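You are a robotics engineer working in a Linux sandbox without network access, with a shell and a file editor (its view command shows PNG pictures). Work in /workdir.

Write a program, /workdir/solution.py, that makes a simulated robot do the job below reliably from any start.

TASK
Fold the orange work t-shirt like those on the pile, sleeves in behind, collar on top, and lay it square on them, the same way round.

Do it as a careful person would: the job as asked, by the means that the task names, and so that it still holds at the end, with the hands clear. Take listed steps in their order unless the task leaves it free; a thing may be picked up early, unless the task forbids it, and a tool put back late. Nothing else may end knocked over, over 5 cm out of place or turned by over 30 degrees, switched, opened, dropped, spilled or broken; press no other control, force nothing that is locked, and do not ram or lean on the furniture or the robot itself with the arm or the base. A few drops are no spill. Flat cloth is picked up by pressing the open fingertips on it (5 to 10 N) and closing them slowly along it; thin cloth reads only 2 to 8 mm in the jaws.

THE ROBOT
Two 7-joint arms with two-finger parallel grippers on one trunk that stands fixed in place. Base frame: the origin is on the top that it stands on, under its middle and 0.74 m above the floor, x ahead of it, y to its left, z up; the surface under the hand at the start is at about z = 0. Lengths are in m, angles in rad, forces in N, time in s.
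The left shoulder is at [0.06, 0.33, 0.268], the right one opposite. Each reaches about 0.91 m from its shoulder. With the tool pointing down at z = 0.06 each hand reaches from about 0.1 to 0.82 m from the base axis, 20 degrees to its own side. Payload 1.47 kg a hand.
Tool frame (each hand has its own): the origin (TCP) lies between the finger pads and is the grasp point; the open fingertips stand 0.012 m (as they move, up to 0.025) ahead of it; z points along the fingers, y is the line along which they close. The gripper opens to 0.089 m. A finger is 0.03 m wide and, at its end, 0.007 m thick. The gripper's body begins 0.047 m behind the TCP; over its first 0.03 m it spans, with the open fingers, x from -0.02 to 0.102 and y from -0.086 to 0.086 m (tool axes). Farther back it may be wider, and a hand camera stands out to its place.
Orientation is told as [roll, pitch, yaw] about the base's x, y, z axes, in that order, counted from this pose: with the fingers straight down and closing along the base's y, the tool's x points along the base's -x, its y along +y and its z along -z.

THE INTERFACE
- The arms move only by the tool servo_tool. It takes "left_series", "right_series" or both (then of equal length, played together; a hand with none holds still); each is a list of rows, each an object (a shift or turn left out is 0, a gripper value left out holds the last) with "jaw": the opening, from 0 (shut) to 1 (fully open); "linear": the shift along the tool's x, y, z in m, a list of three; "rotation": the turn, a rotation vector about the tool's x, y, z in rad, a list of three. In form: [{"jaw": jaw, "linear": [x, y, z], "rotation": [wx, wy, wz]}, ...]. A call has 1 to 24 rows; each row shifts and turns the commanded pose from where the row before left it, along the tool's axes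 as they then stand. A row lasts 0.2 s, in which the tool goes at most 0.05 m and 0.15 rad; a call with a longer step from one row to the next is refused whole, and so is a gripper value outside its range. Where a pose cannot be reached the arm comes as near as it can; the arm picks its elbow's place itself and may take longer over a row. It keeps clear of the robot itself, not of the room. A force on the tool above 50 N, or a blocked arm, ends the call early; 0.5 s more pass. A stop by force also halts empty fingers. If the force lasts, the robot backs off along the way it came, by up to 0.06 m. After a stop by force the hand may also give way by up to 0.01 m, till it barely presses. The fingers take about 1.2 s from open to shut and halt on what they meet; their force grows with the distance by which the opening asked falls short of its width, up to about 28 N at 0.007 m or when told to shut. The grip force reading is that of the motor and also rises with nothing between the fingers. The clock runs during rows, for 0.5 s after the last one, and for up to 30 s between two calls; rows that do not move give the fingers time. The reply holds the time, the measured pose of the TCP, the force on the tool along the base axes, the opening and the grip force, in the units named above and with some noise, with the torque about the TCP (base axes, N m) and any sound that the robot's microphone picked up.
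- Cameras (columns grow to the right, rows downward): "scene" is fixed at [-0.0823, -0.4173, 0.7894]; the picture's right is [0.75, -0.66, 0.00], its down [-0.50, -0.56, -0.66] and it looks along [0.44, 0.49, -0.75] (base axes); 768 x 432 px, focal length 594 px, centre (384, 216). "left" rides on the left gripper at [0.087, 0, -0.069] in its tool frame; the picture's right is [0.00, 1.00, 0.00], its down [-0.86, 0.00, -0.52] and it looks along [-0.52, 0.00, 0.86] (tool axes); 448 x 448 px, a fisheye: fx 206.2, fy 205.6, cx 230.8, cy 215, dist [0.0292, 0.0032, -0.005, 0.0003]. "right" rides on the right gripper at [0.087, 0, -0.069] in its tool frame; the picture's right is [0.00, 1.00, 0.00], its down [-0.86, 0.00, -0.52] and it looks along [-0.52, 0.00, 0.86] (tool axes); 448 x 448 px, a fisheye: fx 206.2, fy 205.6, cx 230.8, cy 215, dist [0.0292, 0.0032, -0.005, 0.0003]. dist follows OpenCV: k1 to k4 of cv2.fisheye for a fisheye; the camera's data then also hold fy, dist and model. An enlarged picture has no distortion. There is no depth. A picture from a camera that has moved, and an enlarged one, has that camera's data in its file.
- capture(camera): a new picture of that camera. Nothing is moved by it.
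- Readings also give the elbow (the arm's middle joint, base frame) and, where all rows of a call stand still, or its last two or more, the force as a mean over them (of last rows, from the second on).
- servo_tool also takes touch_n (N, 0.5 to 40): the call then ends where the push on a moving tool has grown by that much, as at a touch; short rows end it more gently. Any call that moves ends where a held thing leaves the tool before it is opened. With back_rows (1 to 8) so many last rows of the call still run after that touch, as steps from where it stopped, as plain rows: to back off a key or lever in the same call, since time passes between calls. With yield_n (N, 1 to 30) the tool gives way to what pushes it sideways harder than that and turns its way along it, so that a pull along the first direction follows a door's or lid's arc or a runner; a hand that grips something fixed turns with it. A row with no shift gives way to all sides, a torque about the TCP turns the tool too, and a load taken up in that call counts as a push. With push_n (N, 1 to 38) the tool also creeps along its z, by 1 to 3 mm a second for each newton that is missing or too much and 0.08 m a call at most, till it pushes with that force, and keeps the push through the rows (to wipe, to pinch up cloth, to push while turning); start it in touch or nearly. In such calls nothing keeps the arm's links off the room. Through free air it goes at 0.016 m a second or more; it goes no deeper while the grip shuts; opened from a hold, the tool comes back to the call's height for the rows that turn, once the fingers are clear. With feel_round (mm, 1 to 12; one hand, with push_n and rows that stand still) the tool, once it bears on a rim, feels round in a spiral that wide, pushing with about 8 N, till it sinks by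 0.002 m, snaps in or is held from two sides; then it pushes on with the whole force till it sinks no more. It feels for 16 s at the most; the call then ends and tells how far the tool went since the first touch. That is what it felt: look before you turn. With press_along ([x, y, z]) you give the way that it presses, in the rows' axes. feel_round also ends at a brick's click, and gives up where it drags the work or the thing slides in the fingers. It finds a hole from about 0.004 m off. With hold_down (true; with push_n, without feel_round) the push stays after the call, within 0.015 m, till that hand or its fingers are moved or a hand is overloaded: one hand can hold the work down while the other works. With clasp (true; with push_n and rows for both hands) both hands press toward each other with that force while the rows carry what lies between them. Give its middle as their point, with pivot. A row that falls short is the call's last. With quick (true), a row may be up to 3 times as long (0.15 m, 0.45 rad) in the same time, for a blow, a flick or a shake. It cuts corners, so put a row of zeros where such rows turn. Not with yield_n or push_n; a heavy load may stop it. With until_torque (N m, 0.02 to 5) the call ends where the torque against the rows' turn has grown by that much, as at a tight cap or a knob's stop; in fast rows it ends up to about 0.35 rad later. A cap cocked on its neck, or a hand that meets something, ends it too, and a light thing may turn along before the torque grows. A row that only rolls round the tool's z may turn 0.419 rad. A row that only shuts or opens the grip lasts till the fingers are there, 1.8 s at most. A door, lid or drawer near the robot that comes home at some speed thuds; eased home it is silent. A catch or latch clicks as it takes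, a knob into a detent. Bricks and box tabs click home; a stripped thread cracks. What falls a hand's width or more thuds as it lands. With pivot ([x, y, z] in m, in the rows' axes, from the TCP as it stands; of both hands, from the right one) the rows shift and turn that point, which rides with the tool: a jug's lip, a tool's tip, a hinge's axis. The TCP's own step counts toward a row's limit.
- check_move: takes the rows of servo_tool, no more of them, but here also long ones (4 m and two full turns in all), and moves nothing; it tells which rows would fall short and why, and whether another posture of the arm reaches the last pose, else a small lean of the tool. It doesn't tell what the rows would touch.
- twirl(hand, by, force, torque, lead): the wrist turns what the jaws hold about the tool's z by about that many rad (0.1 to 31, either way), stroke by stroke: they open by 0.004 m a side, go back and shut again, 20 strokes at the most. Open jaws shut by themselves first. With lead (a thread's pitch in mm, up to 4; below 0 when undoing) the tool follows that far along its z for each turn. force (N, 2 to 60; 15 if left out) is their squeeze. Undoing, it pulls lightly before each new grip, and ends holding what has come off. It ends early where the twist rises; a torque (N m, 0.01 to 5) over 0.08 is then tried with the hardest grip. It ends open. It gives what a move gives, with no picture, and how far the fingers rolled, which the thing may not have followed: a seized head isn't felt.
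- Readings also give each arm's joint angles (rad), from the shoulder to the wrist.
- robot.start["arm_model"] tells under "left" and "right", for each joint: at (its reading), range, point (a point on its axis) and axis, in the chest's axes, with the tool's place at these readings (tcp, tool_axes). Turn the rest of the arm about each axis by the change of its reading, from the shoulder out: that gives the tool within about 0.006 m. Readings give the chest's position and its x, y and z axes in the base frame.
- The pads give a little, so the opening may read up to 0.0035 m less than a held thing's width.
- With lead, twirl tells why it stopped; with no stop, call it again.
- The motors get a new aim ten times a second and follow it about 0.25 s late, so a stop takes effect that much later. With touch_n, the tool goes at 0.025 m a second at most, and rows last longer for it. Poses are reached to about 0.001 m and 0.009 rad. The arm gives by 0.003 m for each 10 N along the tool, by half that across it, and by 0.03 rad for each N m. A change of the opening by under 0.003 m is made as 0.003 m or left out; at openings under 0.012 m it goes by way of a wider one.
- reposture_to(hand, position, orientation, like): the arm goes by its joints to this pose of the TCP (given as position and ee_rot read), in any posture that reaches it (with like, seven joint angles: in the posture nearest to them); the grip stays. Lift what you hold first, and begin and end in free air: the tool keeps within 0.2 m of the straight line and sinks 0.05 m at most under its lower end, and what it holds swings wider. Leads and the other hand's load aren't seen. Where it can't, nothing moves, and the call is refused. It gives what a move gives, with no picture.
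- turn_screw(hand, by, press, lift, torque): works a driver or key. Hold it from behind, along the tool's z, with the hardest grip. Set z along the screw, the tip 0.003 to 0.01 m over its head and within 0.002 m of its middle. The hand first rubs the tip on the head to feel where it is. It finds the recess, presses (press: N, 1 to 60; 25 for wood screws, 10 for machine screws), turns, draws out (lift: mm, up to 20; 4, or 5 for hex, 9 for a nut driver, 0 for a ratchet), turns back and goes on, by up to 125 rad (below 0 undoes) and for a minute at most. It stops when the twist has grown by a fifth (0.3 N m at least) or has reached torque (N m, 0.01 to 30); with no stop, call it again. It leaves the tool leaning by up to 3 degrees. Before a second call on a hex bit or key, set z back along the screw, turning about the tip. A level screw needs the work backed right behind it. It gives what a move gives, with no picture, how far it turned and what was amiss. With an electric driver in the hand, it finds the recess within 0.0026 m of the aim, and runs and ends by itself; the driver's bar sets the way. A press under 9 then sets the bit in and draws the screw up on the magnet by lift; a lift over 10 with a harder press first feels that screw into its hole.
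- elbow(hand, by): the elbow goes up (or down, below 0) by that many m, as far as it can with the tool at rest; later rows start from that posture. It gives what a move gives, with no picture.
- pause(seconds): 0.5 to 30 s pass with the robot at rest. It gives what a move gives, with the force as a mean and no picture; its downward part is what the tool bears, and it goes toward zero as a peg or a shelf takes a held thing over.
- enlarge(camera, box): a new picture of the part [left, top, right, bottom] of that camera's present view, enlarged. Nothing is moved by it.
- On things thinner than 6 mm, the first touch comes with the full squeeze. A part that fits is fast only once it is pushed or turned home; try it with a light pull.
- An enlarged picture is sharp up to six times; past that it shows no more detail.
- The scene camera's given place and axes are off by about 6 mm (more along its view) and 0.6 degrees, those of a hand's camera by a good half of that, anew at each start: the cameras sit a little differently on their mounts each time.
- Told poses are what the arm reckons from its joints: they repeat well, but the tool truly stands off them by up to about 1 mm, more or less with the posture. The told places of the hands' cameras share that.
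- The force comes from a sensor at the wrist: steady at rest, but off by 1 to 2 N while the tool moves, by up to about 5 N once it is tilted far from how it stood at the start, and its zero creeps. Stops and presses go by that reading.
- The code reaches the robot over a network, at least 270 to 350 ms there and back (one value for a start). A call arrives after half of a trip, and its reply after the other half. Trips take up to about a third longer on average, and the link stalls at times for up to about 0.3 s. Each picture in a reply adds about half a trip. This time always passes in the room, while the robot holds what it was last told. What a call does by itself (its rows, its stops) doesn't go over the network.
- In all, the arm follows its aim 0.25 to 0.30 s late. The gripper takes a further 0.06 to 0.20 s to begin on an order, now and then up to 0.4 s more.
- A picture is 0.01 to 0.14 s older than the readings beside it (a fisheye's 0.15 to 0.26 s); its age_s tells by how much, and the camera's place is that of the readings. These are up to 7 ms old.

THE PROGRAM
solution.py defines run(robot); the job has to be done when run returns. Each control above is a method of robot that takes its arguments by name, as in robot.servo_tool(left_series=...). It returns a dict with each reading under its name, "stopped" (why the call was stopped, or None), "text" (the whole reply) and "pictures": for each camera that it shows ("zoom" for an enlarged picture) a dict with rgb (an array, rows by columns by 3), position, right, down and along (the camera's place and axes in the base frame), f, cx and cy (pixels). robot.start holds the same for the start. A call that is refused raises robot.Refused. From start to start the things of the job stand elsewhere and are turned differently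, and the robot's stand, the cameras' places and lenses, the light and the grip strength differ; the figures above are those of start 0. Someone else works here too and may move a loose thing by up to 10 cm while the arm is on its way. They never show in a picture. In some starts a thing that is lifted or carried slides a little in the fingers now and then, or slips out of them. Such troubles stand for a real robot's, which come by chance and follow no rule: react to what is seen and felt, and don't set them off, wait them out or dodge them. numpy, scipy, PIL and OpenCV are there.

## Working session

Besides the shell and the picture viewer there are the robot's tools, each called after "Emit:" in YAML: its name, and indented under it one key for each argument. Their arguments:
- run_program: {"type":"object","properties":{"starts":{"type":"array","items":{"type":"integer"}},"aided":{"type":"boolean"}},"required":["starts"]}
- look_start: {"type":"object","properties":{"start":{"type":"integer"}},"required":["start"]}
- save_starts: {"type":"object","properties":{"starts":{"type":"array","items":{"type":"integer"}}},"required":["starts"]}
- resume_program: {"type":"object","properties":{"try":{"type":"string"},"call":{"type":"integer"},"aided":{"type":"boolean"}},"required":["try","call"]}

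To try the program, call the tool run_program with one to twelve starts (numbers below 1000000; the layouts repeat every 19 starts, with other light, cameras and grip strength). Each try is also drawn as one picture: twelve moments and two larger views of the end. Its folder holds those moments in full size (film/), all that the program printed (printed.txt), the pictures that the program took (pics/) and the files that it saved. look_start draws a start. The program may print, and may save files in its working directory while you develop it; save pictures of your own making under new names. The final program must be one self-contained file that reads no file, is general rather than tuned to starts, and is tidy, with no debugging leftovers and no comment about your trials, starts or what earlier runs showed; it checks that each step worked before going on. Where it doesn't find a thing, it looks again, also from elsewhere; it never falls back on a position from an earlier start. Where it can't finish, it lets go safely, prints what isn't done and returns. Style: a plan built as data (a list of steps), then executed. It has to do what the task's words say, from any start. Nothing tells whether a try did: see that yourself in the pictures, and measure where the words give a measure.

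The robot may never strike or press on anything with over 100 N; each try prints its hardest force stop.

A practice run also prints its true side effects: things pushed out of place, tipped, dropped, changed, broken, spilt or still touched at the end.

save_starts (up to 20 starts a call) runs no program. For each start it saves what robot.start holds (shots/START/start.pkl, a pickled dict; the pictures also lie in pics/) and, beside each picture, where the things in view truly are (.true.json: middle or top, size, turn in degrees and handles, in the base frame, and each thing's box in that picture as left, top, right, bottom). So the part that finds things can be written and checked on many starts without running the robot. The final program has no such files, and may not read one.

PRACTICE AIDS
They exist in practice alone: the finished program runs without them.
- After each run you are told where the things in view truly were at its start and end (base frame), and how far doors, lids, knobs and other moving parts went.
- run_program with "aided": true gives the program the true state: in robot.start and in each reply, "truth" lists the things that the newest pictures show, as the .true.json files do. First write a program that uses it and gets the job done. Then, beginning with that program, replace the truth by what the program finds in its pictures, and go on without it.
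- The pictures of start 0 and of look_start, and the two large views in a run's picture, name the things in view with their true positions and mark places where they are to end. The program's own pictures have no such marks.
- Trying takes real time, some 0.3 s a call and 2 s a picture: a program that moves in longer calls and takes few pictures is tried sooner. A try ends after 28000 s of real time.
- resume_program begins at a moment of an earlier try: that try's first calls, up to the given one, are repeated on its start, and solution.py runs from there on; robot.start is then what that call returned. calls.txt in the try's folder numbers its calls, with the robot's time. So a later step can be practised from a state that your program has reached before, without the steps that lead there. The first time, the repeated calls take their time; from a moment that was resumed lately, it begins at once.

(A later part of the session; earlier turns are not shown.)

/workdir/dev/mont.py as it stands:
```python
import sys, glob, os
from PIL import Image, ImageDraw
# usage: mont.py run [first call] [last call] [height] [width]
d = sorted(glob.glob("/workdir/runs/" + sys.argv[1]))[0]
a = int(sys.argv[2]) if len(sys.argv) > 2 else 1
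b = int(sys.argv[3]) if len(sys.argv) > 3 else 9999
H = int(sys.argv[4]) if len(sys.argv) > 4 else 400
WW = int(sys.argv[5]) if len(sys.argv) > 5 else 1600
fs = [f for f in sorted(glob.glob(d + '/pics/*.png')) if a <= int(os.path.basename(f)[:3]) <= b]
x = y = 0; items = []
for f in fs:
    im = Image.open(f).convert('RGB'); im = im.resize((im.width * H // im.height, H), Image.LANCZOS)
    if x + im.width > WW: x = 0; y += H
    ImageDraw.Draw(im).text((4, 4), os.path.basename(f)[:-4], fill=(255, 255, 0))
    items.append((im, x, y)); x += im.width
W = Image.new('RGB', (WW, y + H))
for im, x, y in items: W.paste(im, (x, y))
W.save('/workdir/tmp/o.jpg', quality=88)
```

```bash
cd /workdir; ls runs | tail -20; cat dev/lib1.py; cat dev/e3.py
```

```text
002_start1
003_start0
004_start16
005_start12
005_start17
005_start3
005_start7
007_start11
007_start16
008_start0
008_start11
008_start16
008_start17
import time, pickle
import numpy as np, cv2
from scipy.spatial.transform import Rotation as Rot
from scipy import ndimage

DOWN = np.diag([-1.0, 1.0, -1.0])
HANDS = ("left", "right")
FULL = 0.0887
PI = np.pi

def rot(yaw=0.0, lean=(0.0, 0.0)):
    """tool pointing down, turned by yaw; its fingers then swung toward the horizontal vector lean by its length (rad)"""
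    return Rot.from_rotvec([lean[1], -lean[0], 0.0]).as_matrix() @ Rot.from_euler("z", yaw).as_matrix() @ DOWN
def unit(v):
    v = np.asarray(v, float); return v / (np.linalg.norm(v) + 1e-12)
def ang(v): return float(np.arctan2(v[1], v[0]))
def vec(a): return np.array([np.cos(a), np.sin(a)])
def perp(v): return np.array([-v[1], v[0]])
def cross(a, b): return a[..., 0] * b[..., 1] - a[..., 1] * b[..., 0]
def at(xy, z): return np.array([xy[0], xy[1], z], float)
def tip(w):
    s = (w / 2 - 0.009) / 0.055
    return 0.025 - 0.055 * (1 - np.sqrt(1 - s * s))

def project(pic, P):
    d = P - np.asarray(pic["position"])
    x, y, z = d @ np.asarray(pic["right"]), d @ np.asarray(pic["down"]), d @ np.asarray(pic["along"])
    fy = pic.get("fy", pic["f"])
    if pic.get("model") == "fisheye":
        r = np.hypot(x, y) + 1e-12
        t = np.arctan2(r, z); k = pic["dist"]
        td = t * (1 + k[0] * t**2 + k[1] * t**4 + k[2] * t**6 + k[3] * t**8)
        return pic["cx"] + pic["f"] * td * x / r, pic["cy"] + fy * td * y / r, t < 1.1
    zz = np.maximum(z, 1e-6)
    return pic["cx"] + pic["f"] * x / zz, pic["cy"] + fy * y / zz, z > 0

RES, X1, Y1, NX, NY = 0.002, 0.76, 0.8, 450, 950
def cell_xy(rc):
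    rc = np.asarray(rc, float); return np.stack([X1 - rc[..., 0] * RES, Y1 - rc[..., 1] * RES], -1)
def xy_px(xy):
    xy = np.asarray(xy, float); return np.stack([(Y1 - xy[..., 1]) / RES, (X1 - xy[..., 0]) / RES], -1)
GRID = cell_xy(np.stack(np.mgrid[:NX, :NY], -1))
def top_view(pic, z=0.003):
    u, v, ok = project(pic, np.dstack([GRID, np.full((NX, NY), z)]))
    u[~ok] = -10
    return cv2.remap(pic["rgb"], u.astype("f4"), v.astype("f4"), cv2.INTER_CUBIC)
def orange(rgb):
    f = cv2.GaussianBlur(rgb.astype("f4"), (0, 0), 0.8)
    s = f.sum(2)
    c = (f[..., 0] - f[..., 2]) / (s + 15)
    plain = (s > 200) & (c < 0.2)
    base = np.median(c[plain]) if plain.any() else 0.03
    return (c > base + 0.17) & (f[..., 0] > 1.25 * f[..., 1])
def blobs(mask, least=0.01):
    lab, n = ndimage.label(ndimage.binary_fill_holes(cv2.morphologyEx(mask.astype("u1"), cv2.MORPH_OPEN, np.ones((3, 3), "u1"))))
    return [lab == i for i in range(1, n + 1) if (lab == i).sum() * RES**2 > least]
def outline(mask):
    cs, _ = cv2.findContours(mask.astype("u1"), cv2.RETR_EXTERNAL, cv2.CHAIN_APPROX_NONE)
    P = cell_xy(max(cs, key=len)[:, 0, ::-1])
    if cross(P, np.roll(P, -1, 0)).sum() < 0: P = P[::-1]
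    P = ndimage.gaussian_filter1d(P, 1.0, axis=0, mode="wrap")
    P = np.vstack([P, P[:1]])
    s = np.r_[0, np.cumsum(np.linalg.norm(np.diff(P, axis=0), axis=1))]
    t = np.arange(0, s[-1], RES)
    return np.stack([np.interp(t, s, P[:, k]) for k in (0, 1)], 1)
def fit_line(P):
    c = P.mean(0); d = np.linalg.svd(P - c)[2][0]
    return c, d * np.sign(d @ (P[-1] - P[0]))
def corners(P, arm=0.04, least=0.9):
    k = int(arm / RES); n = len(P)
    a, b = P - np.roll(P, k, 0), np.roll(P, -k, 0) - P
    turn = np.arctan2(cross(a, b), (a * b).sum(1))
    out = []
    for i in np.flatnonzero((turn > least) & (turn == ndimage.maximum_filter1d(turn, 2 * k + 1, mode="wrap"))):
        (c1, d1), (c2, d2) = (fit_line(P[(i + s * np.arange(4, k + 8)) % n]) for s in (-1, 1))
        p = c1 + d1 * cross(c2 - c1, d2) / (cross(d1, d2) + 1e-9)
        if np.linalg.norm(p - P[i]) > 0.015: p = P[i]
        out.append(dict(i=i, p=p, back=d1, fwd=d2, angle=float(np.arccos(np.clip(d1 @ d2, -1, 1)))))
    return out

class Arms:
    def __init__(self, robot):
        self.robot = robot
        self.last = robot.start
        self.cmd = {}
        self.t = time.time()
        self.sync()
    def sync(self, hands=HANDS):
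        for h in hands:
            self.cmd[h] = (self.pos(h), Rot.from_euler("xyz", self.last[h + "_ee_rot"]).as_matrix() @ DOWN)
    def pos(self, h): return np.array(self.last[h + "_position"], float)
    def width(self, h): return self.last[h + "_width"]
    def show(self, tag=""):
        r = self.last
        print("==", tag, "t=%.1f" % r["time"], "real %.0f" % (time.time() - self.t), r["stopped"] or "")
        for h in HANDS:
            print("   ", h[0], r[h + "_position"], "err %.3f" % np.linalg.norm(self.pos(h) - self.cmd[h][0]), "F", r[h + "_force"], "w", r[h + "_width"], r[h + "_grip_force"], "q", np.round(r[h + "_joint angles"], 2).tolist())
    def rows(self, h, poses):
        p, R = self.cmd[h]
        out = []
        for q, Q, jaw in poses:
            row = {"linear": [float(v) for v in R.T @ (q - p)], "rotation": [float(v) for v in Rot.from_matrix(R.T @ Q).as_rotvec()]}
            if jaw is not None: row["jaw"] = float(np.clip(jaw / FULL, 0, 1))
            out.append(row); p, R = q, Q
        return out
    def plan(self, ways, step=0.045, turn=0.145):
        cur = {h: self.cmd[h] for h in ways}
        out = {h: [] for h in ways}
        for k in range(max(map(len, ways.values()))):
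            seg, n = {}, 1
            for h in ways:
                w = (tuple(ways[h][k]) if k < len(ways[h]) else (None,)) + (None, None)
                p, R = cur[h]
                q = p if w[0] is None else np.array(w[0], float)
                Q = R if w[1] is None else w[1]
                v = Rot.from_matrix(R.T @ Q).as_rotvec()
                seg[h] = (p, R, q, v, w[2]); cur[h] = (q, Q)
                n = max(n, int(np.ceil(np.linalg.norm(q - p) / step - 1e-6)), int(np.ceil(np.linalg.norm(v) / turn - 1e-6)))
            for h, (p, R, q, v, jaw) in seg.items():
                for i in range(1, n + 1):
                    out[h].append((p + (q - p) * i / n, R @ Rot.from_rotvec(v * i / n).as_matrix(), jaw))
        return out
    def play(self, poses, **kw):
        n = len(next(iter(poses.values())))
        calls = -(-n // 24); size = -(-n // calls)
        for a in range(0, n, size):
            part = {h: poses[h][a:a + size] for h in poses}
            self.last = self.robot.servo_tool(**{h + "_series": self.rows(h, part[h]) for h in part}, **kw)
            for h in part: self.cmd[h] = part[h][-1][:2]
            if "short" in self.last["text"] or "sound" in self.last["text"]: print("NOTE", [l for l in self.last["text"].split("\n") if "short" in l or "sound" in l])
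            if self.last["stopped"]:
                print("STOPPED", self.last["stopped"]); self.sync(part)
                break
            for h in part:
                if np.linalg.norm(self.pos(h) - self.cmd[h][0]) > 0.01:
                    print("OFF", h, self.pos(h), self.cmd[h][0].round(3))
        return self.last
    def go(self, step=0.045, turn=0.145, opts={}, **ways):
        ways = {h: w if isinstance(w, list) else [w] for h, w in ways.items()}
        return self.play(self.plan(ways, step, turn), **opts)
    def look(self, cam):
        r = self.robot.capture(camera=cam)
        for t in r.get("truth", []):
            if "own_corners" in t:
                self.truth = t; print("    TRUTH", t["own_corners"], t["neck"], t["lies_open"], t["top_z"])
        return r["pictures"][cam]
    def pinch(self, spots, gap=0.05, floor=0.0, n=6):
        """spots: hand -> xy; the hands stand just above them"""
        poses = {}
        for h, xy in spots.items():
            R = self.cmd[h][1]
            poses[h] = [(at(xy, floor + tip(gap) + dz), R, gap) for dz in (0.006, 0.002, 0.0)]
        self.play(poses); self.show("pressed")
        for h, xy in spots.items():
            R = self.cmd[h][1]
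            ws = np.linspace(gap, 0, n + 1)
            poses[h] = [(at(xy, floor + tip(ws[max(i - 1, 0)]) + 0.0002 * (i % 2)), R, ws[i]) for i in range(1, n + 1)] + [(at(xy, floor + tip(0) + 0.0004 * i), R, 0.0) for i in (1, 2)]
        self.play(poses); self.show("pinched")
    def nip(self, spots, gap=0.04, floor=0.0, lift=0.03, slow=False):
        """one call: down, shut, up"""
        poses = {}
        for h, xy in spots.items():
            R = self.cmd[h][1]; z = floor + tip(gap)
            top = max(self.cmd[h][0][2] - z, 0.012)
            ps = [(at(xy, z + dz), R, gap) for dz in (0.5 * (top + 0.008), 0.008, 0.003, 0.0)]
            if slow: ps += [(at(xy, z), R, gap * k) for k in (0.7, 0.4)]
            ps += [(at(xy, z), R, 0.0), (at(xy, z + 0.002), R, 0.0), (at(xy, z + 0.012), R, 0.0), (at(xy, z + lift), R, 0.0)]
            poses[h] = ps
        self.play(poses); self.show("nipped")
def near_yaw(y, centre):
    return centre + (y - centre + PI / 2) % PI - PI / 2
def shirt_outline(pic, z=0.003):
    bs = blobs(orange(top_view(pic, z)))
    return outline(max(bs, key=lambda b: GRID[b][:, 1].max()))
def corner_near(pic, p):
    return min(corners(shirt_outline(pic)), key=lambda c: np.linalg.norm(c["p"] - np.asarray(p)[:2]))
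def survey(A):
    s = 1 if A.last["right_joint angles"][6] > 0 else -1
    A.go(left=[((0.40, 0.0, 0.38), rot(1.5)), ((0.40, 0.0, 0.42), rot(3.0))],
         right=[((0.38, -0.5, 0.38), rot(s * 1.5)), ((0.38, -0.55, 0.38), rot(PI))])
def run(robot):
    A = Arms(robot)
    var = {0.3906: 0, 0.4629: 1, 0.4623: 2, 0.4596: 3}.get(robot.start["left_position"][0], 0)
    print("variant", var)
    survey(A)
    pic = A.look("left")
    a = corner_near(pic, A.truth["own_corners"][0]); s = corner_near(pic, A.truth["own_corners"][2])
    s = corner_near(A.look("right"), s["p"]); print(s)
    gs = s["p"] + 0.025 * s["back"] + 0.015 * s["fwd"]
    ys = (ang(s["back"])) % (2 * PI)
    if var in (1, 3):
        g = a["p"] + 0.02 * a["back"] + 0.015 * a["fwd"]
        yaw = ang(a["fwd"]) % (2 * PI)
        A.go(left=[(at(g, 0.12), rot(yaw), 0.04), (at(g, 0.045),)], right=[((0.36, -0.3, 0.36), rot(PI + 0.6))])
        A.nip({"left": g})
        A.go(step=0.04, left=[((0.52, 0.06, 0.15), rot(yaw + 0.2)), ((0.53, 0.05, 0.30), rot(3.5)), ((0.56, 0.2, 0.08), rot(3.6)), (None, None, 0.04), ((0.52, 0.2, 0.2),), ((0.36, 0.15, 0.3), rot(PI))]); A.show("pulled")
        pic = A.look("right"); s = corner_near(pic, A.truth["own_corners"][2]); print(s)
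        gs = s["p"] + 0.025 * s["back"] + 0.015 * s["fwd"]; ys = (ang(s["back"])) % (2 * PI)
        A.go(right=[(at(gs, 0.12), rot(ys), 0.04), (at(gs, 0.045),)])
        A.nip({"right": gs})
    else:
        A.go(right=[(at(gs, 0.12), rot(ys), 0.04), (at(gs, 0.045),)], left=[((0.3, 0.08, 0.36), rot(2.6))])
        A.nip({"right": gs}, slow=var == 2)
        A.go(step=0.04, right=[((0.5, -0.3, 0.2), rot(ys - 0.4)), ((0.53, -0.25, 0.42), rot(2.3))]); A.show("pulled")
    pic = A.look("left"); A.look("scene")
    b = corner_near(pic, A.truth["own_corners"][1]); print(b)
    g = b["p"] + 0.015 * b["back"] + 0.015 * b["fwd"]
    yaw = (ang(b["fwd"]) + PI) % (2 * PI)
    A.go(left=[(at(g + [0.02, 0.02], 0.2), rot(yaw), 0.04), (at(g, 0.09),)]); A.show("over B")
    b = corner_near(A.look("left"), b["p"]); print(b)
    g = b["p"] + 0.015 * b["back"] + 0.015 * b["fwd"]
    A.nip({"left": g}, slow=var == 2)
    R = lambda l: rot(PI / 2, (l, 0))
    A.go(left=[((0.27, 0.15, 0.25), rot(2.0)), ((0.36, 0.3, 0.5), R(0.3)), ((0.36, 0.33, 0.72), R(0.9))],
         right=[((0.45, -0.22, 0.42), rot(1.9)), ((0.36, -0.18, 0.6), R(0.5)), ((0.36, -0.18, 0.80), R(1.0))])
    A.show("hung"); A.look("scene")
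    for y in (-0.2, -0.22):
        A.go(right=[((0.36, y, 0.80),)]); A.show("stretch")
        A.look("scene")
        if A.last["right_force"][1] - A.last["left_force"][1] > 6: break
    A.look("left"); A.look("right")
    A.go(left=[((0.24, 0.36, 0.68), R(0.6)), ((0.22, 0.37, 0.62), R(0.3)), ((0.56, 0.39, 0.16), R(0.0))],
         right=[((0.16, -0.16, 0.76), R(0.8)), ((0.15, -0.15, 0.70), R(0.6)), ((0.56, -0.13, 0.24), R(0.0))])
    A.show("laid"); A.look("scene"); A.look("left"); A.look("right")
    A.go(step=0.03, left=[((0.58, 0.39, 0.11),), ((0.54, 0.39, 0.07),), ((0.49, 0.39, 0.035),)],
         right=[((0.58, -0.13, 0.19),), ((0.49, -0.13, 0.12),), ((0.40, -0.13, 0.035),)])
    A.show("down"); A.look("scene"); A.look("left"); A.look("right")
    A.go(left=[(None, None, 0.04), (at(A.cmd["left"][0], 0.15),), ((0.42, 0.3, 0.42), rot(PI), FULL)], right=[(None, None, 0.04), (at(A.cmd["right"][0], 0.15),), ((0.42, -0.08, 0.42), rot(PI), FULL)])
    A.show("end"); A.look("scene"); A.look("left"); A.look("right")
```

View /workdir/tmp/o.jpg

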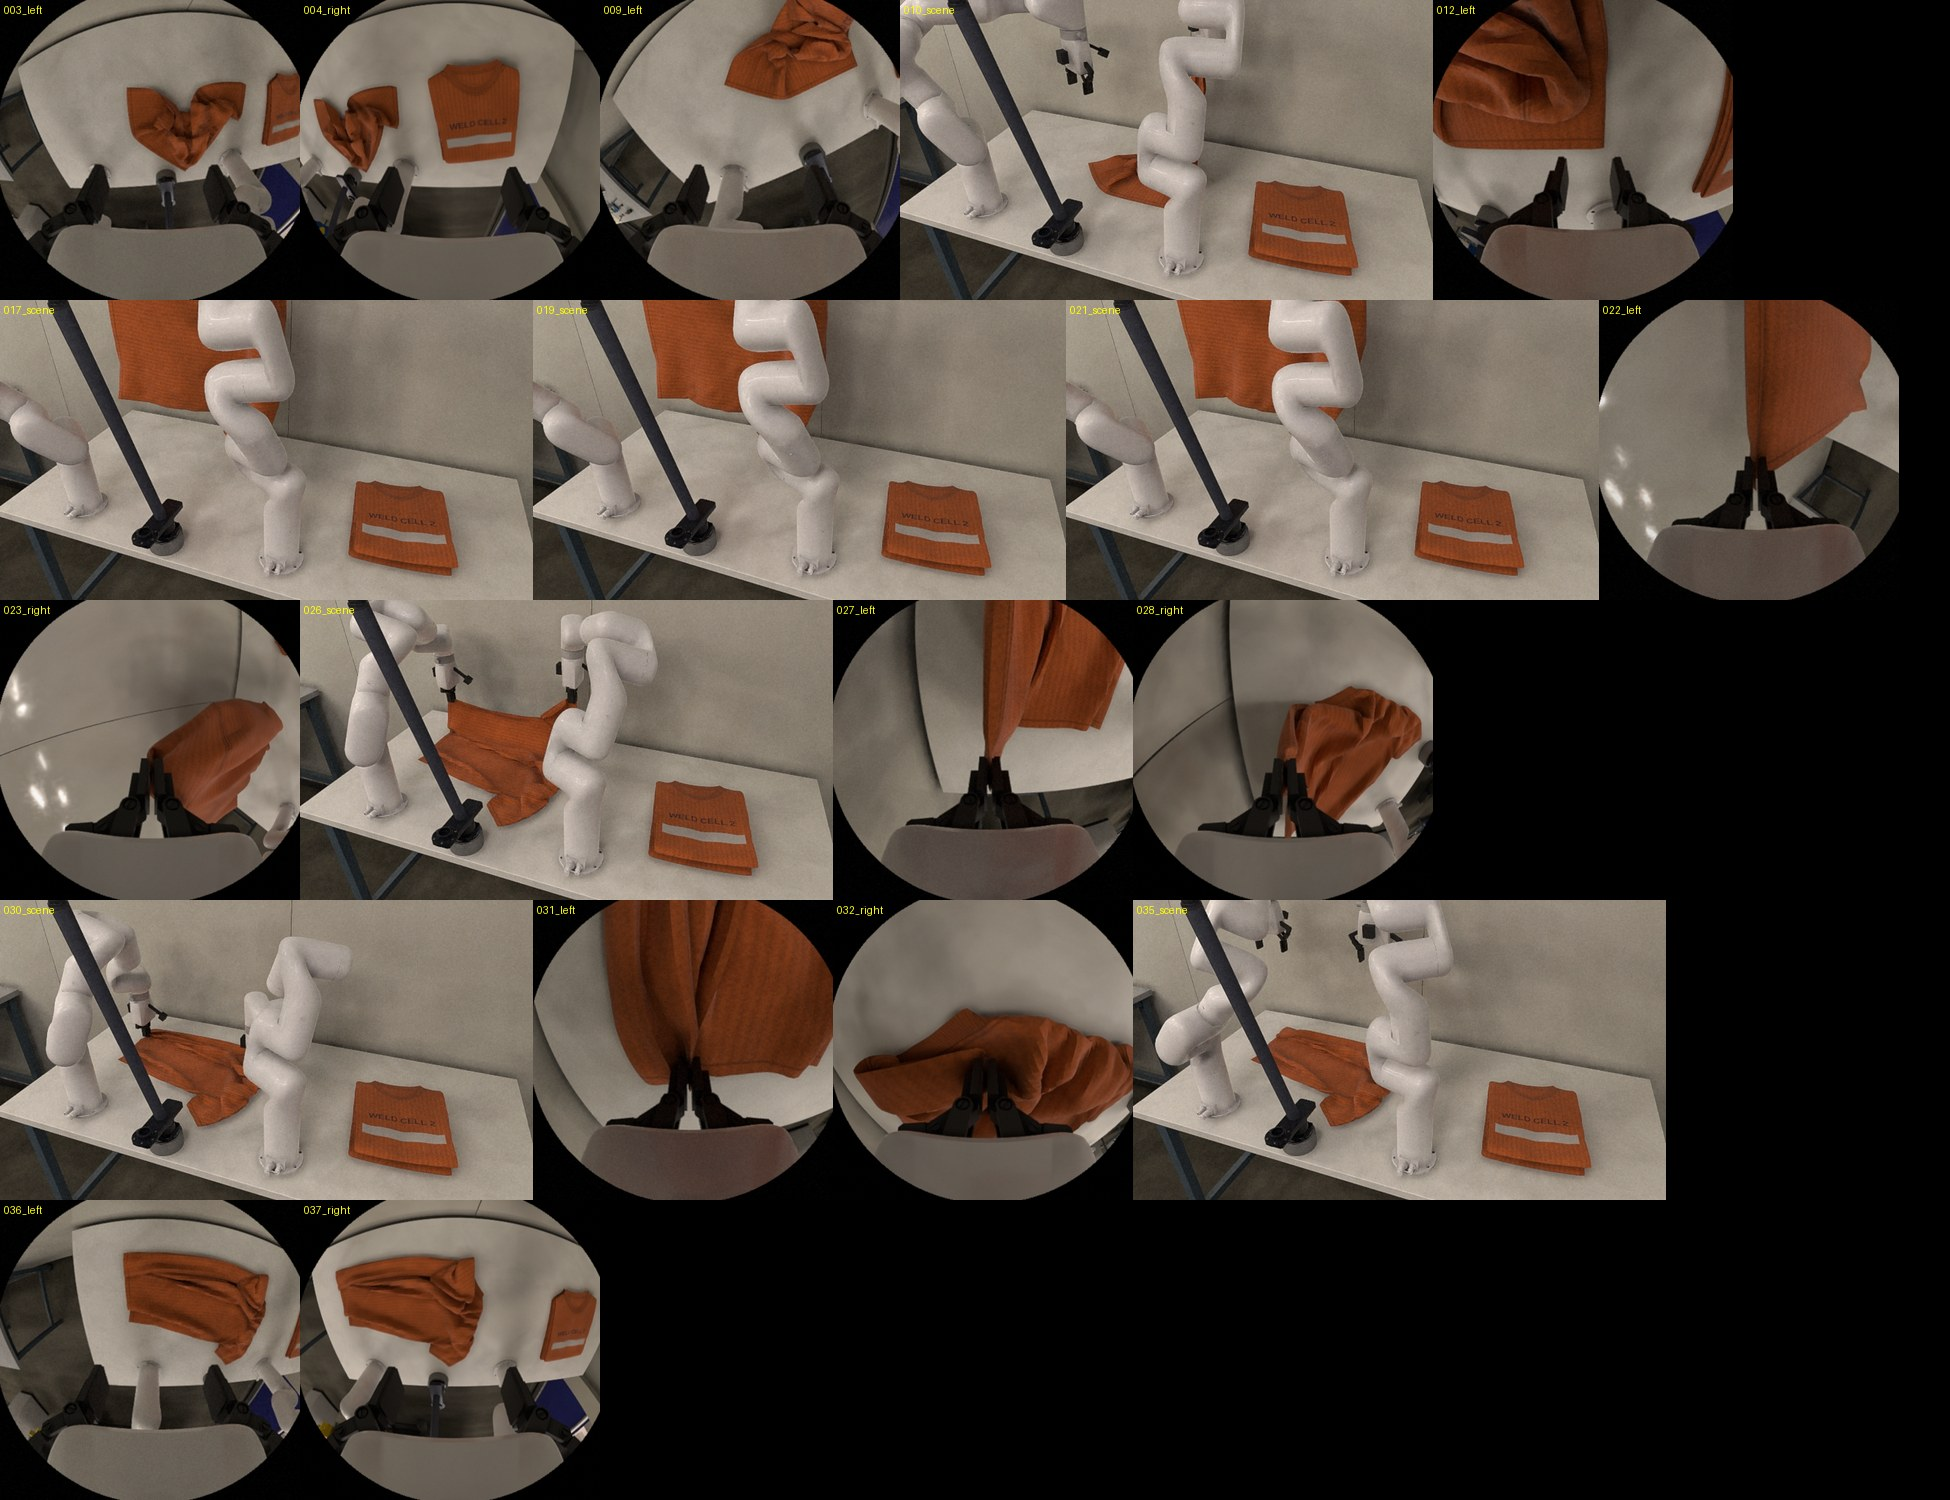

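```bash
cd /workdir; cat dev/tops.py; cat dev/vis.py; ls runs/008_start*/pics | grep -c png; for s in 16 11 0 17; do ls runs/008_start$s/pics | grep png | tail -3 | tr '\n' ' '; echo; done
```

```text
import sys, glob; sys.path.insert(0,'/workdir/dev')
from vis import *
# usage: tops.py res cols [x0,x1,y0,y1] file-globs...
res=float(sys.argv[1]); cols=int(sys.argv[2]); x0,x1,y0,y1=eval(sys.argv[3])
ims=[]
for g in sys.argv[4:]:
    for f in sorted(glob.glob('/workdir/runs/'+g.replace(':','/pics/')+'*.png')):
        im=grid(ortho(load(f),0.003,x0,x1,y0,y1,res),x1,y1,res); cv2.putText(im,f.split('runs/')[1].replace('/pics/',':')[:-4],(30,30),0,0.5,(255,255,255),1); ims.append(im)
while len(ims)%cols: ims.append(ims[0]*0)
save('/workdir/tmp/o.jpg',np.vstack([np.hstack(ims[i:i+cols]) for i in range(0,len(ims),cols)]))
import numpy as np, cv2, json, pickle
def project(pic, P):
    d = P - np.asarray(pic['position'])
    x, y, z = d @ np.asarray(pic['right']), d @ np.asarray(pic['down']), d @ np.asarray(pic['along'])
    fy = pic.get('fy', pic['f'])
    if pic.get('model') == 'fisheye':
        r = np.hypot(x, y) + 1e-12
        t = np.arctan2(r, z); k = pic['dist']
        td = t * (1 + k[0]*t**2 + k[1]*t**4 + k[2]*t**6 + k[3]*t**8)
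        u, v = pic['cx'] + pic['f']*td*x/r, pic['cy'] + fy*td*y/r
        ok = t < 1.25
    else:
        zz = np.maximum(z, 1e-6)
        u, v = pic['cx'] + pic['f']*x/zz, pic['cy'] + fy*y/zz
        ok = z > 0
    return u, v, ok
def ortho(pic, z=0.0, x0=-0.2, x1=0.9, y0=-1.1, y1=0.8, res=0.002):
    xs = np.arange(x1, x0, -res); ys = np.arange(y1, y0, -res)
    X, Y = np.meshgrid(xs, ys, indexing='ij')
    u, v, ok = project(pic, np.stack([X, Y, np.full_like(X, z)], -1))
    u[~ok] = -10
    return cv2.remap(pic['rgb'], u.astype('f4'), v.astype('f4'), cv2.INTER_CUBIC)
def grid(im, x1=0.9, y1=0.8, res=0.002, step=0.1):
    im = im.copy(); h, w = im.shape[:2]
    for x in np.arange(-1, 1.5, step):
        r = int(round((x1-x)/res))
        if 0 <= r < h:
            cv2.putText(im, '%.1f'%x, (0, r), 0, 0.4, (255,255,0), 1)
            for y in np.arange(-1.5, 1.5, step):
                c = int(round((y1-y)/res)); cv2.drawMarker(im, (c, r), (0,255,255), 0, 5)
    for y in np.arange(-1.5, 1.5, step):
        cv2.putText(im, '%.1f'%y, (int(round((y1-y)/res))-10, 12), 0, 0.4, (255,255,0), 1)
    return im
def load(png):
    p = json.load(open(png[:-4]+'.json')); p['rgb'] = cv2.imread(png)[..., ::-1].copy(); return p
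def save(name, im): cv2.imwrite(name, im[..., ::-1] if im.ndim == 3 else im)
90
035_scene.png 036_left.png 037_right.png 
041_scene.png 042_left.png 043_right.png 
041_scene.png 042_left.png 043_right.png 
035_scene.png 036_left.png 037_right.png 
```

```bash
cd /workdir; python3 dev/tops.py 0.0013 2 "[0,0.7,-0.35,0.6]" 008_start16:037 008_start17:037 008_start11:043 008_start0:043
```

```text
(no output)
```

View /workdir/tmp/o.jpg

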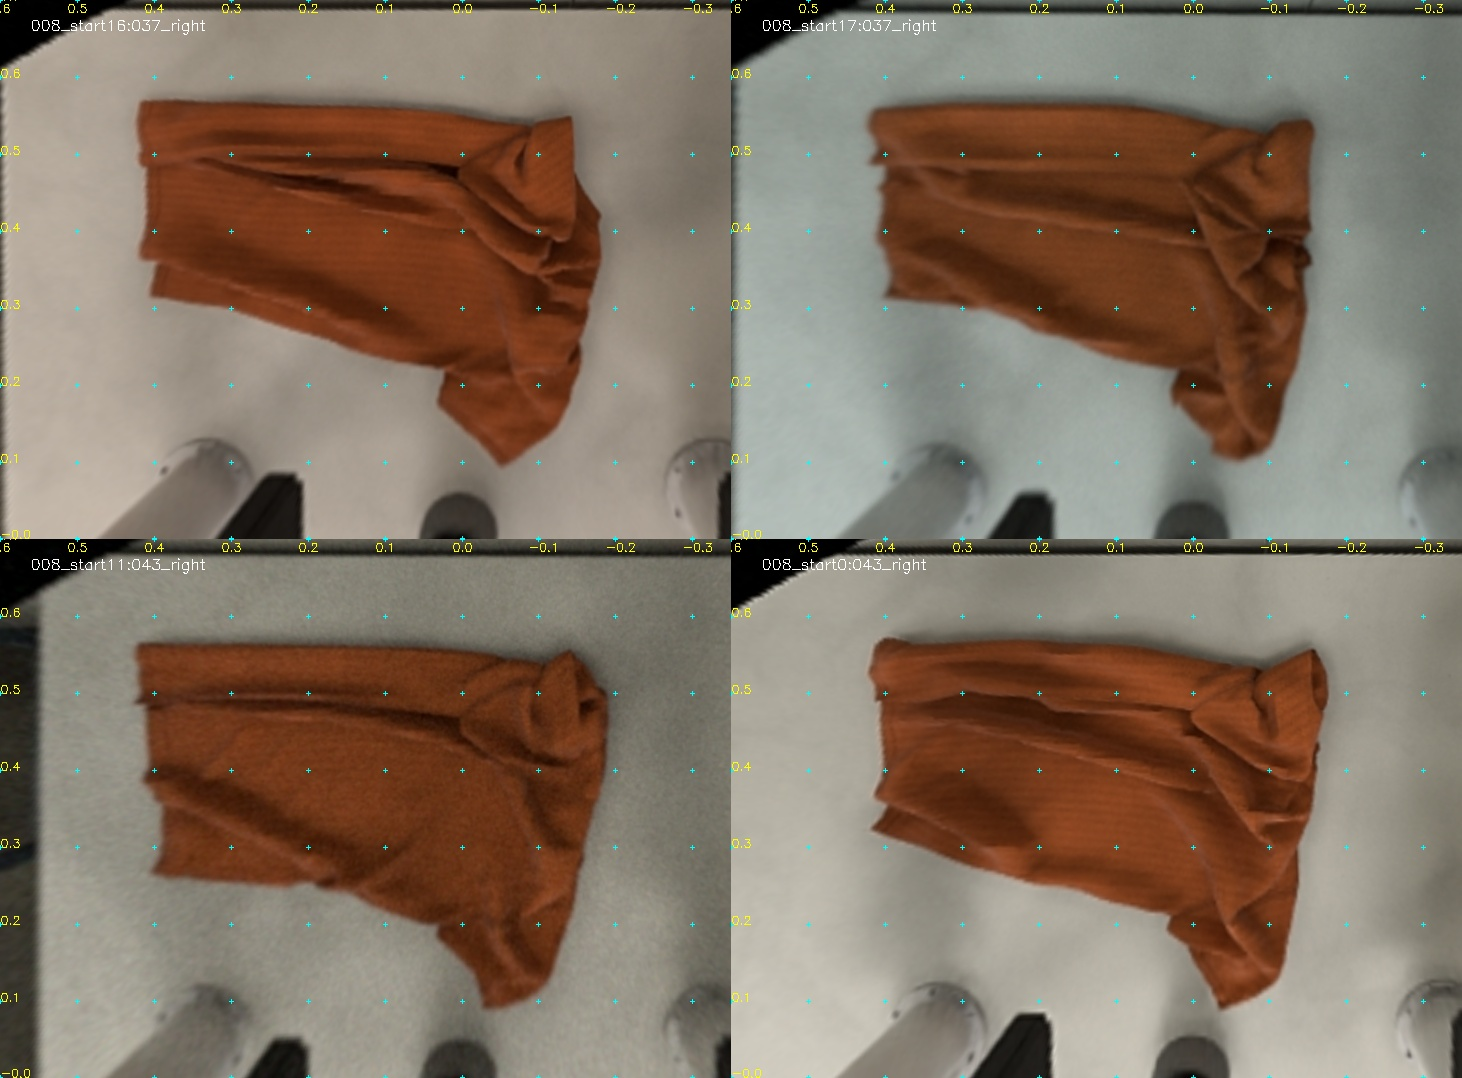

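```bash
cd /workdir; ls runs/007_start16/pics | grep png | tr '\n' ' '; python3 dev/tops.py 0.001 2 "[-0.05,0.6,-0.5,0.25]" 008_start16:003 008_start0:003; cp tmp/o.jpg tmp/a.jpg; python3 dev/tops.py 0.001 2 "[-0.05,0.6,-1.0,-0.25]" 008_start16:004 008_start0:004; python3 -c "
import cv2,numpy as np
cv2.imwrite('/workdir/tmp/o.jpg',np.vstack([cv2.imread('/workdir/tmp/a.jpg'),cv2.imread('/workdir/tmp/o.jpg')]))"
```

```text
000_left.png 000_right.png 000_scene.png 003_left.png 009_right.png 010_scene.png 012_right.png 022_scene.png 023_left.png 024_right.png 026_scene.png 027_scene.png 028_left.png 030_scene.png 033_scene.png 034_left.png 035_right.png 037_scene.png 041_scene.png 042_left.png 043_right.png 
```

View /workdir/tmp/o.jpg

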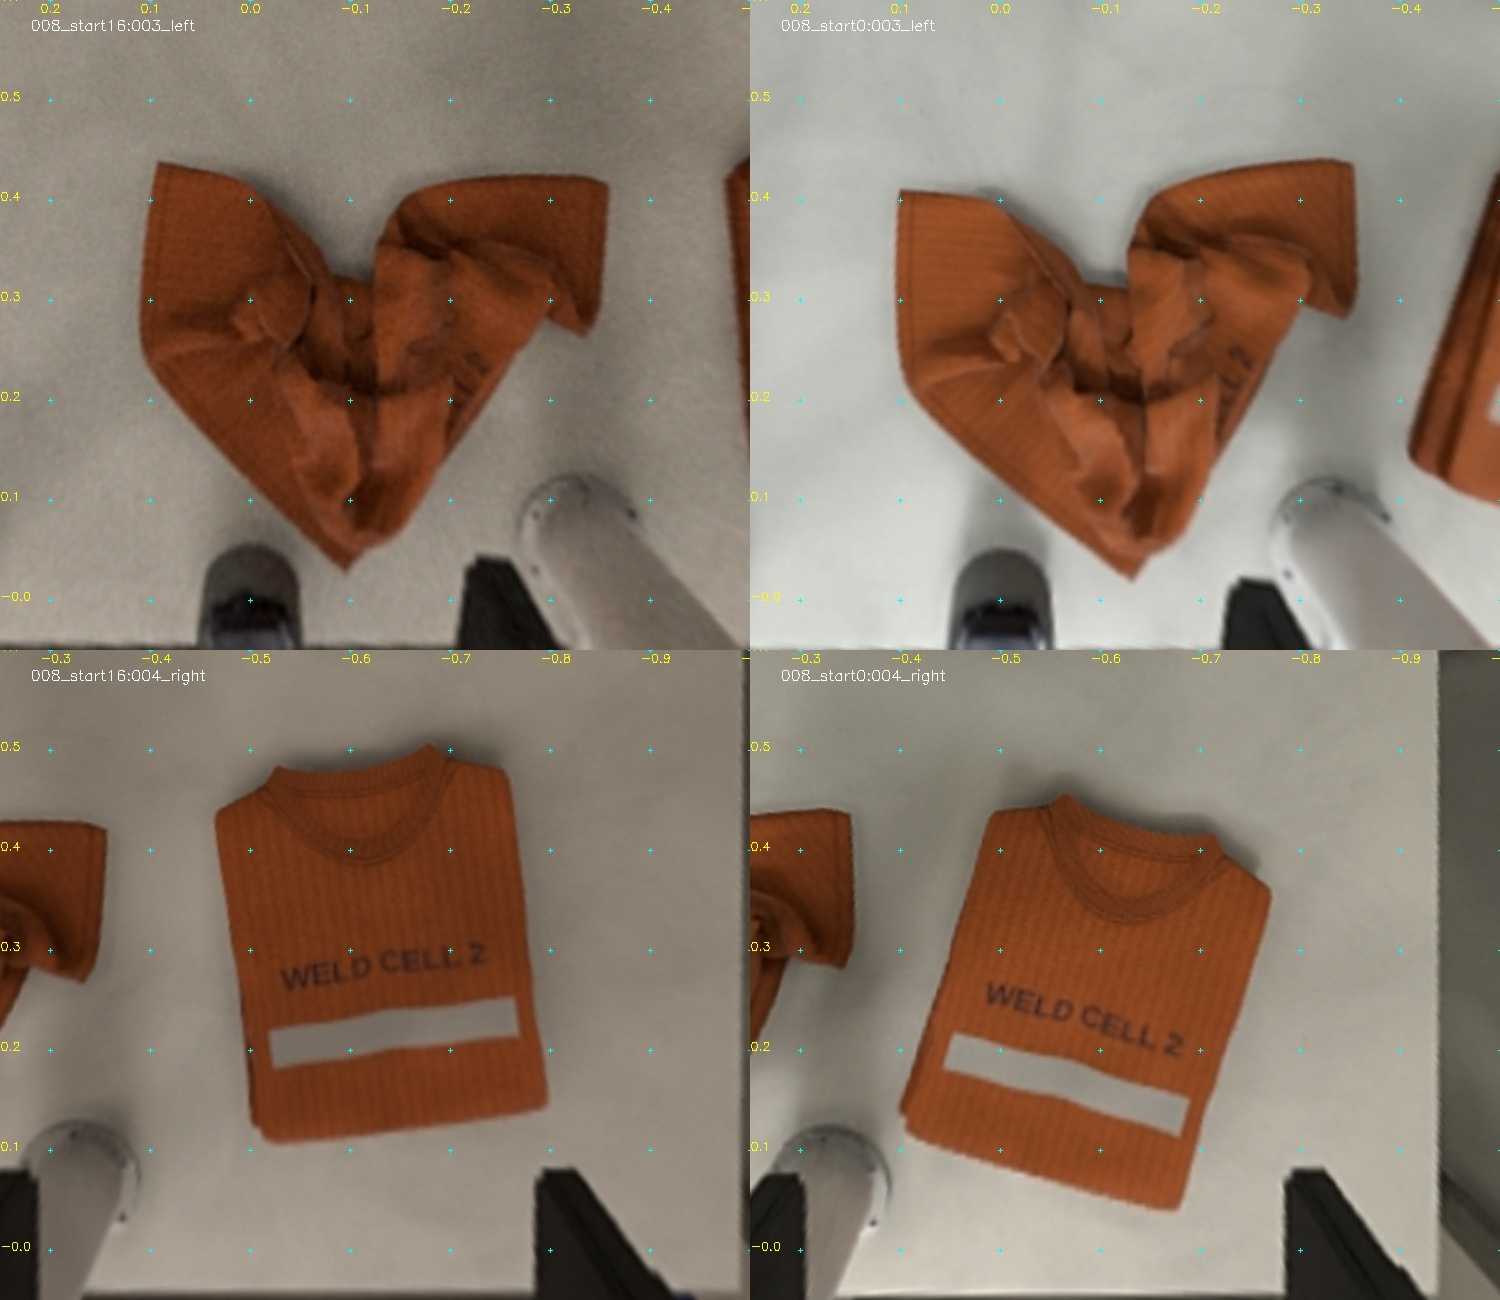

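```bash
cd /workdir; python3 dev/mont.py runs/007_start16 22 43 2>&1 | tail -1; ls runs/007_start11/pics | grep png | tail -8 | tr '\n' ' '; sed -n '/^def run/,$p' dev/e2.py | tail -22
```

```text
IndexError: list index out of range
026_scene.png 028_scene.png 029_left.png 030_right.png 032_scene.png 036_scene.png 037_left.png 038_right.png     A.go(right=[(at(g, 0.1),)])
    go2(A, [((0.40, -0.02), -0.9, 0.33, 0.2, 0), ((0.40, 0), -0.3, 0.45, 0.215, 0.3), ((0.40, 0), 0, 0.65, 0.215, 1.0), ((0.40, 0), 0, 0.9, 0.22, 1.5)])
    A.show("hung"); A.look("scene"); A.look("left"); A.look("right")
    if var != 1:
        rows = {h: [] for h in HANDS}
        for dx in (0.1, 0.1, -0.1, -0.1, 0.1, 0.1, -0.1, -0.1, 0.0, 0.0):
            for h in HANDS: rows[h].append((A.cmd[h][0] + [dx * 0.6, 0, 0], A.cmd[h][1], None))
        A.play(rows, quick=True); A.show("shaken"); A.look("scene"); A.look("scene"); A.look("left")
    go2(A, [((0.40, 0), 0, 0.9, 0.23, 1.5)]); A.show("stretched"); A.look("scene")
    if var == 0:
        go2(A, [((0.22, 0), 0, 0.84, 0.225, 1.3), ((0.22, 0), 0, 0.72, 0.225, 1.1), ((0.56, 0), 0, 0.35, 0.225, 0.3)])
        A.show("laid"); A.look("scene"); A.look("left"); A.look("right")
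        go2(A, [((0.56, 0), 0, 0.2, 0.225, 0.0), ((0.45, 0), 0, 0.12, 0.225, 0.0), ((0.38, 0), 0, 0.04, 0.225, 0.0)])
    else:
        go2(A, [((0.54, 0), 0, 0.86, 0.225, 1.4), ((0.54, 0), 0, 0.72, 0.225, 1.1), ((0.25, 0), 0, 0.35, 0.225, 0.0)])
        A.show("laid"); A.look("scene"); A.look("left"); A.look("right")
        go2(A, [((0.22, 0), 0, 0.2, 0.225, 0.0), ((0.28, 0), 0, 0.12, 0.225, 0.0), ((0.36, 0), 0, 0.04, 0.225, 0.0)])
    A.show("down"); A.look("scene")
    A.go(left=[(None, None, 0.05)], right=[(None, None, 0.05)])
    A.go(left=[(at(A.cmd["left"][0], 0.15),), ((0.42, 0.15, 0.42), rot(PI), FULL)], right=[(at(A.cmd["right"][0], 0.15),), ((0.42, -0.2, 0.42), rot(PI), FULL)])
    A.show("end"); A.look("scene"); A.look("left"); A.look("right")
    robot.pause(seconds=3); A.show("paused")
```

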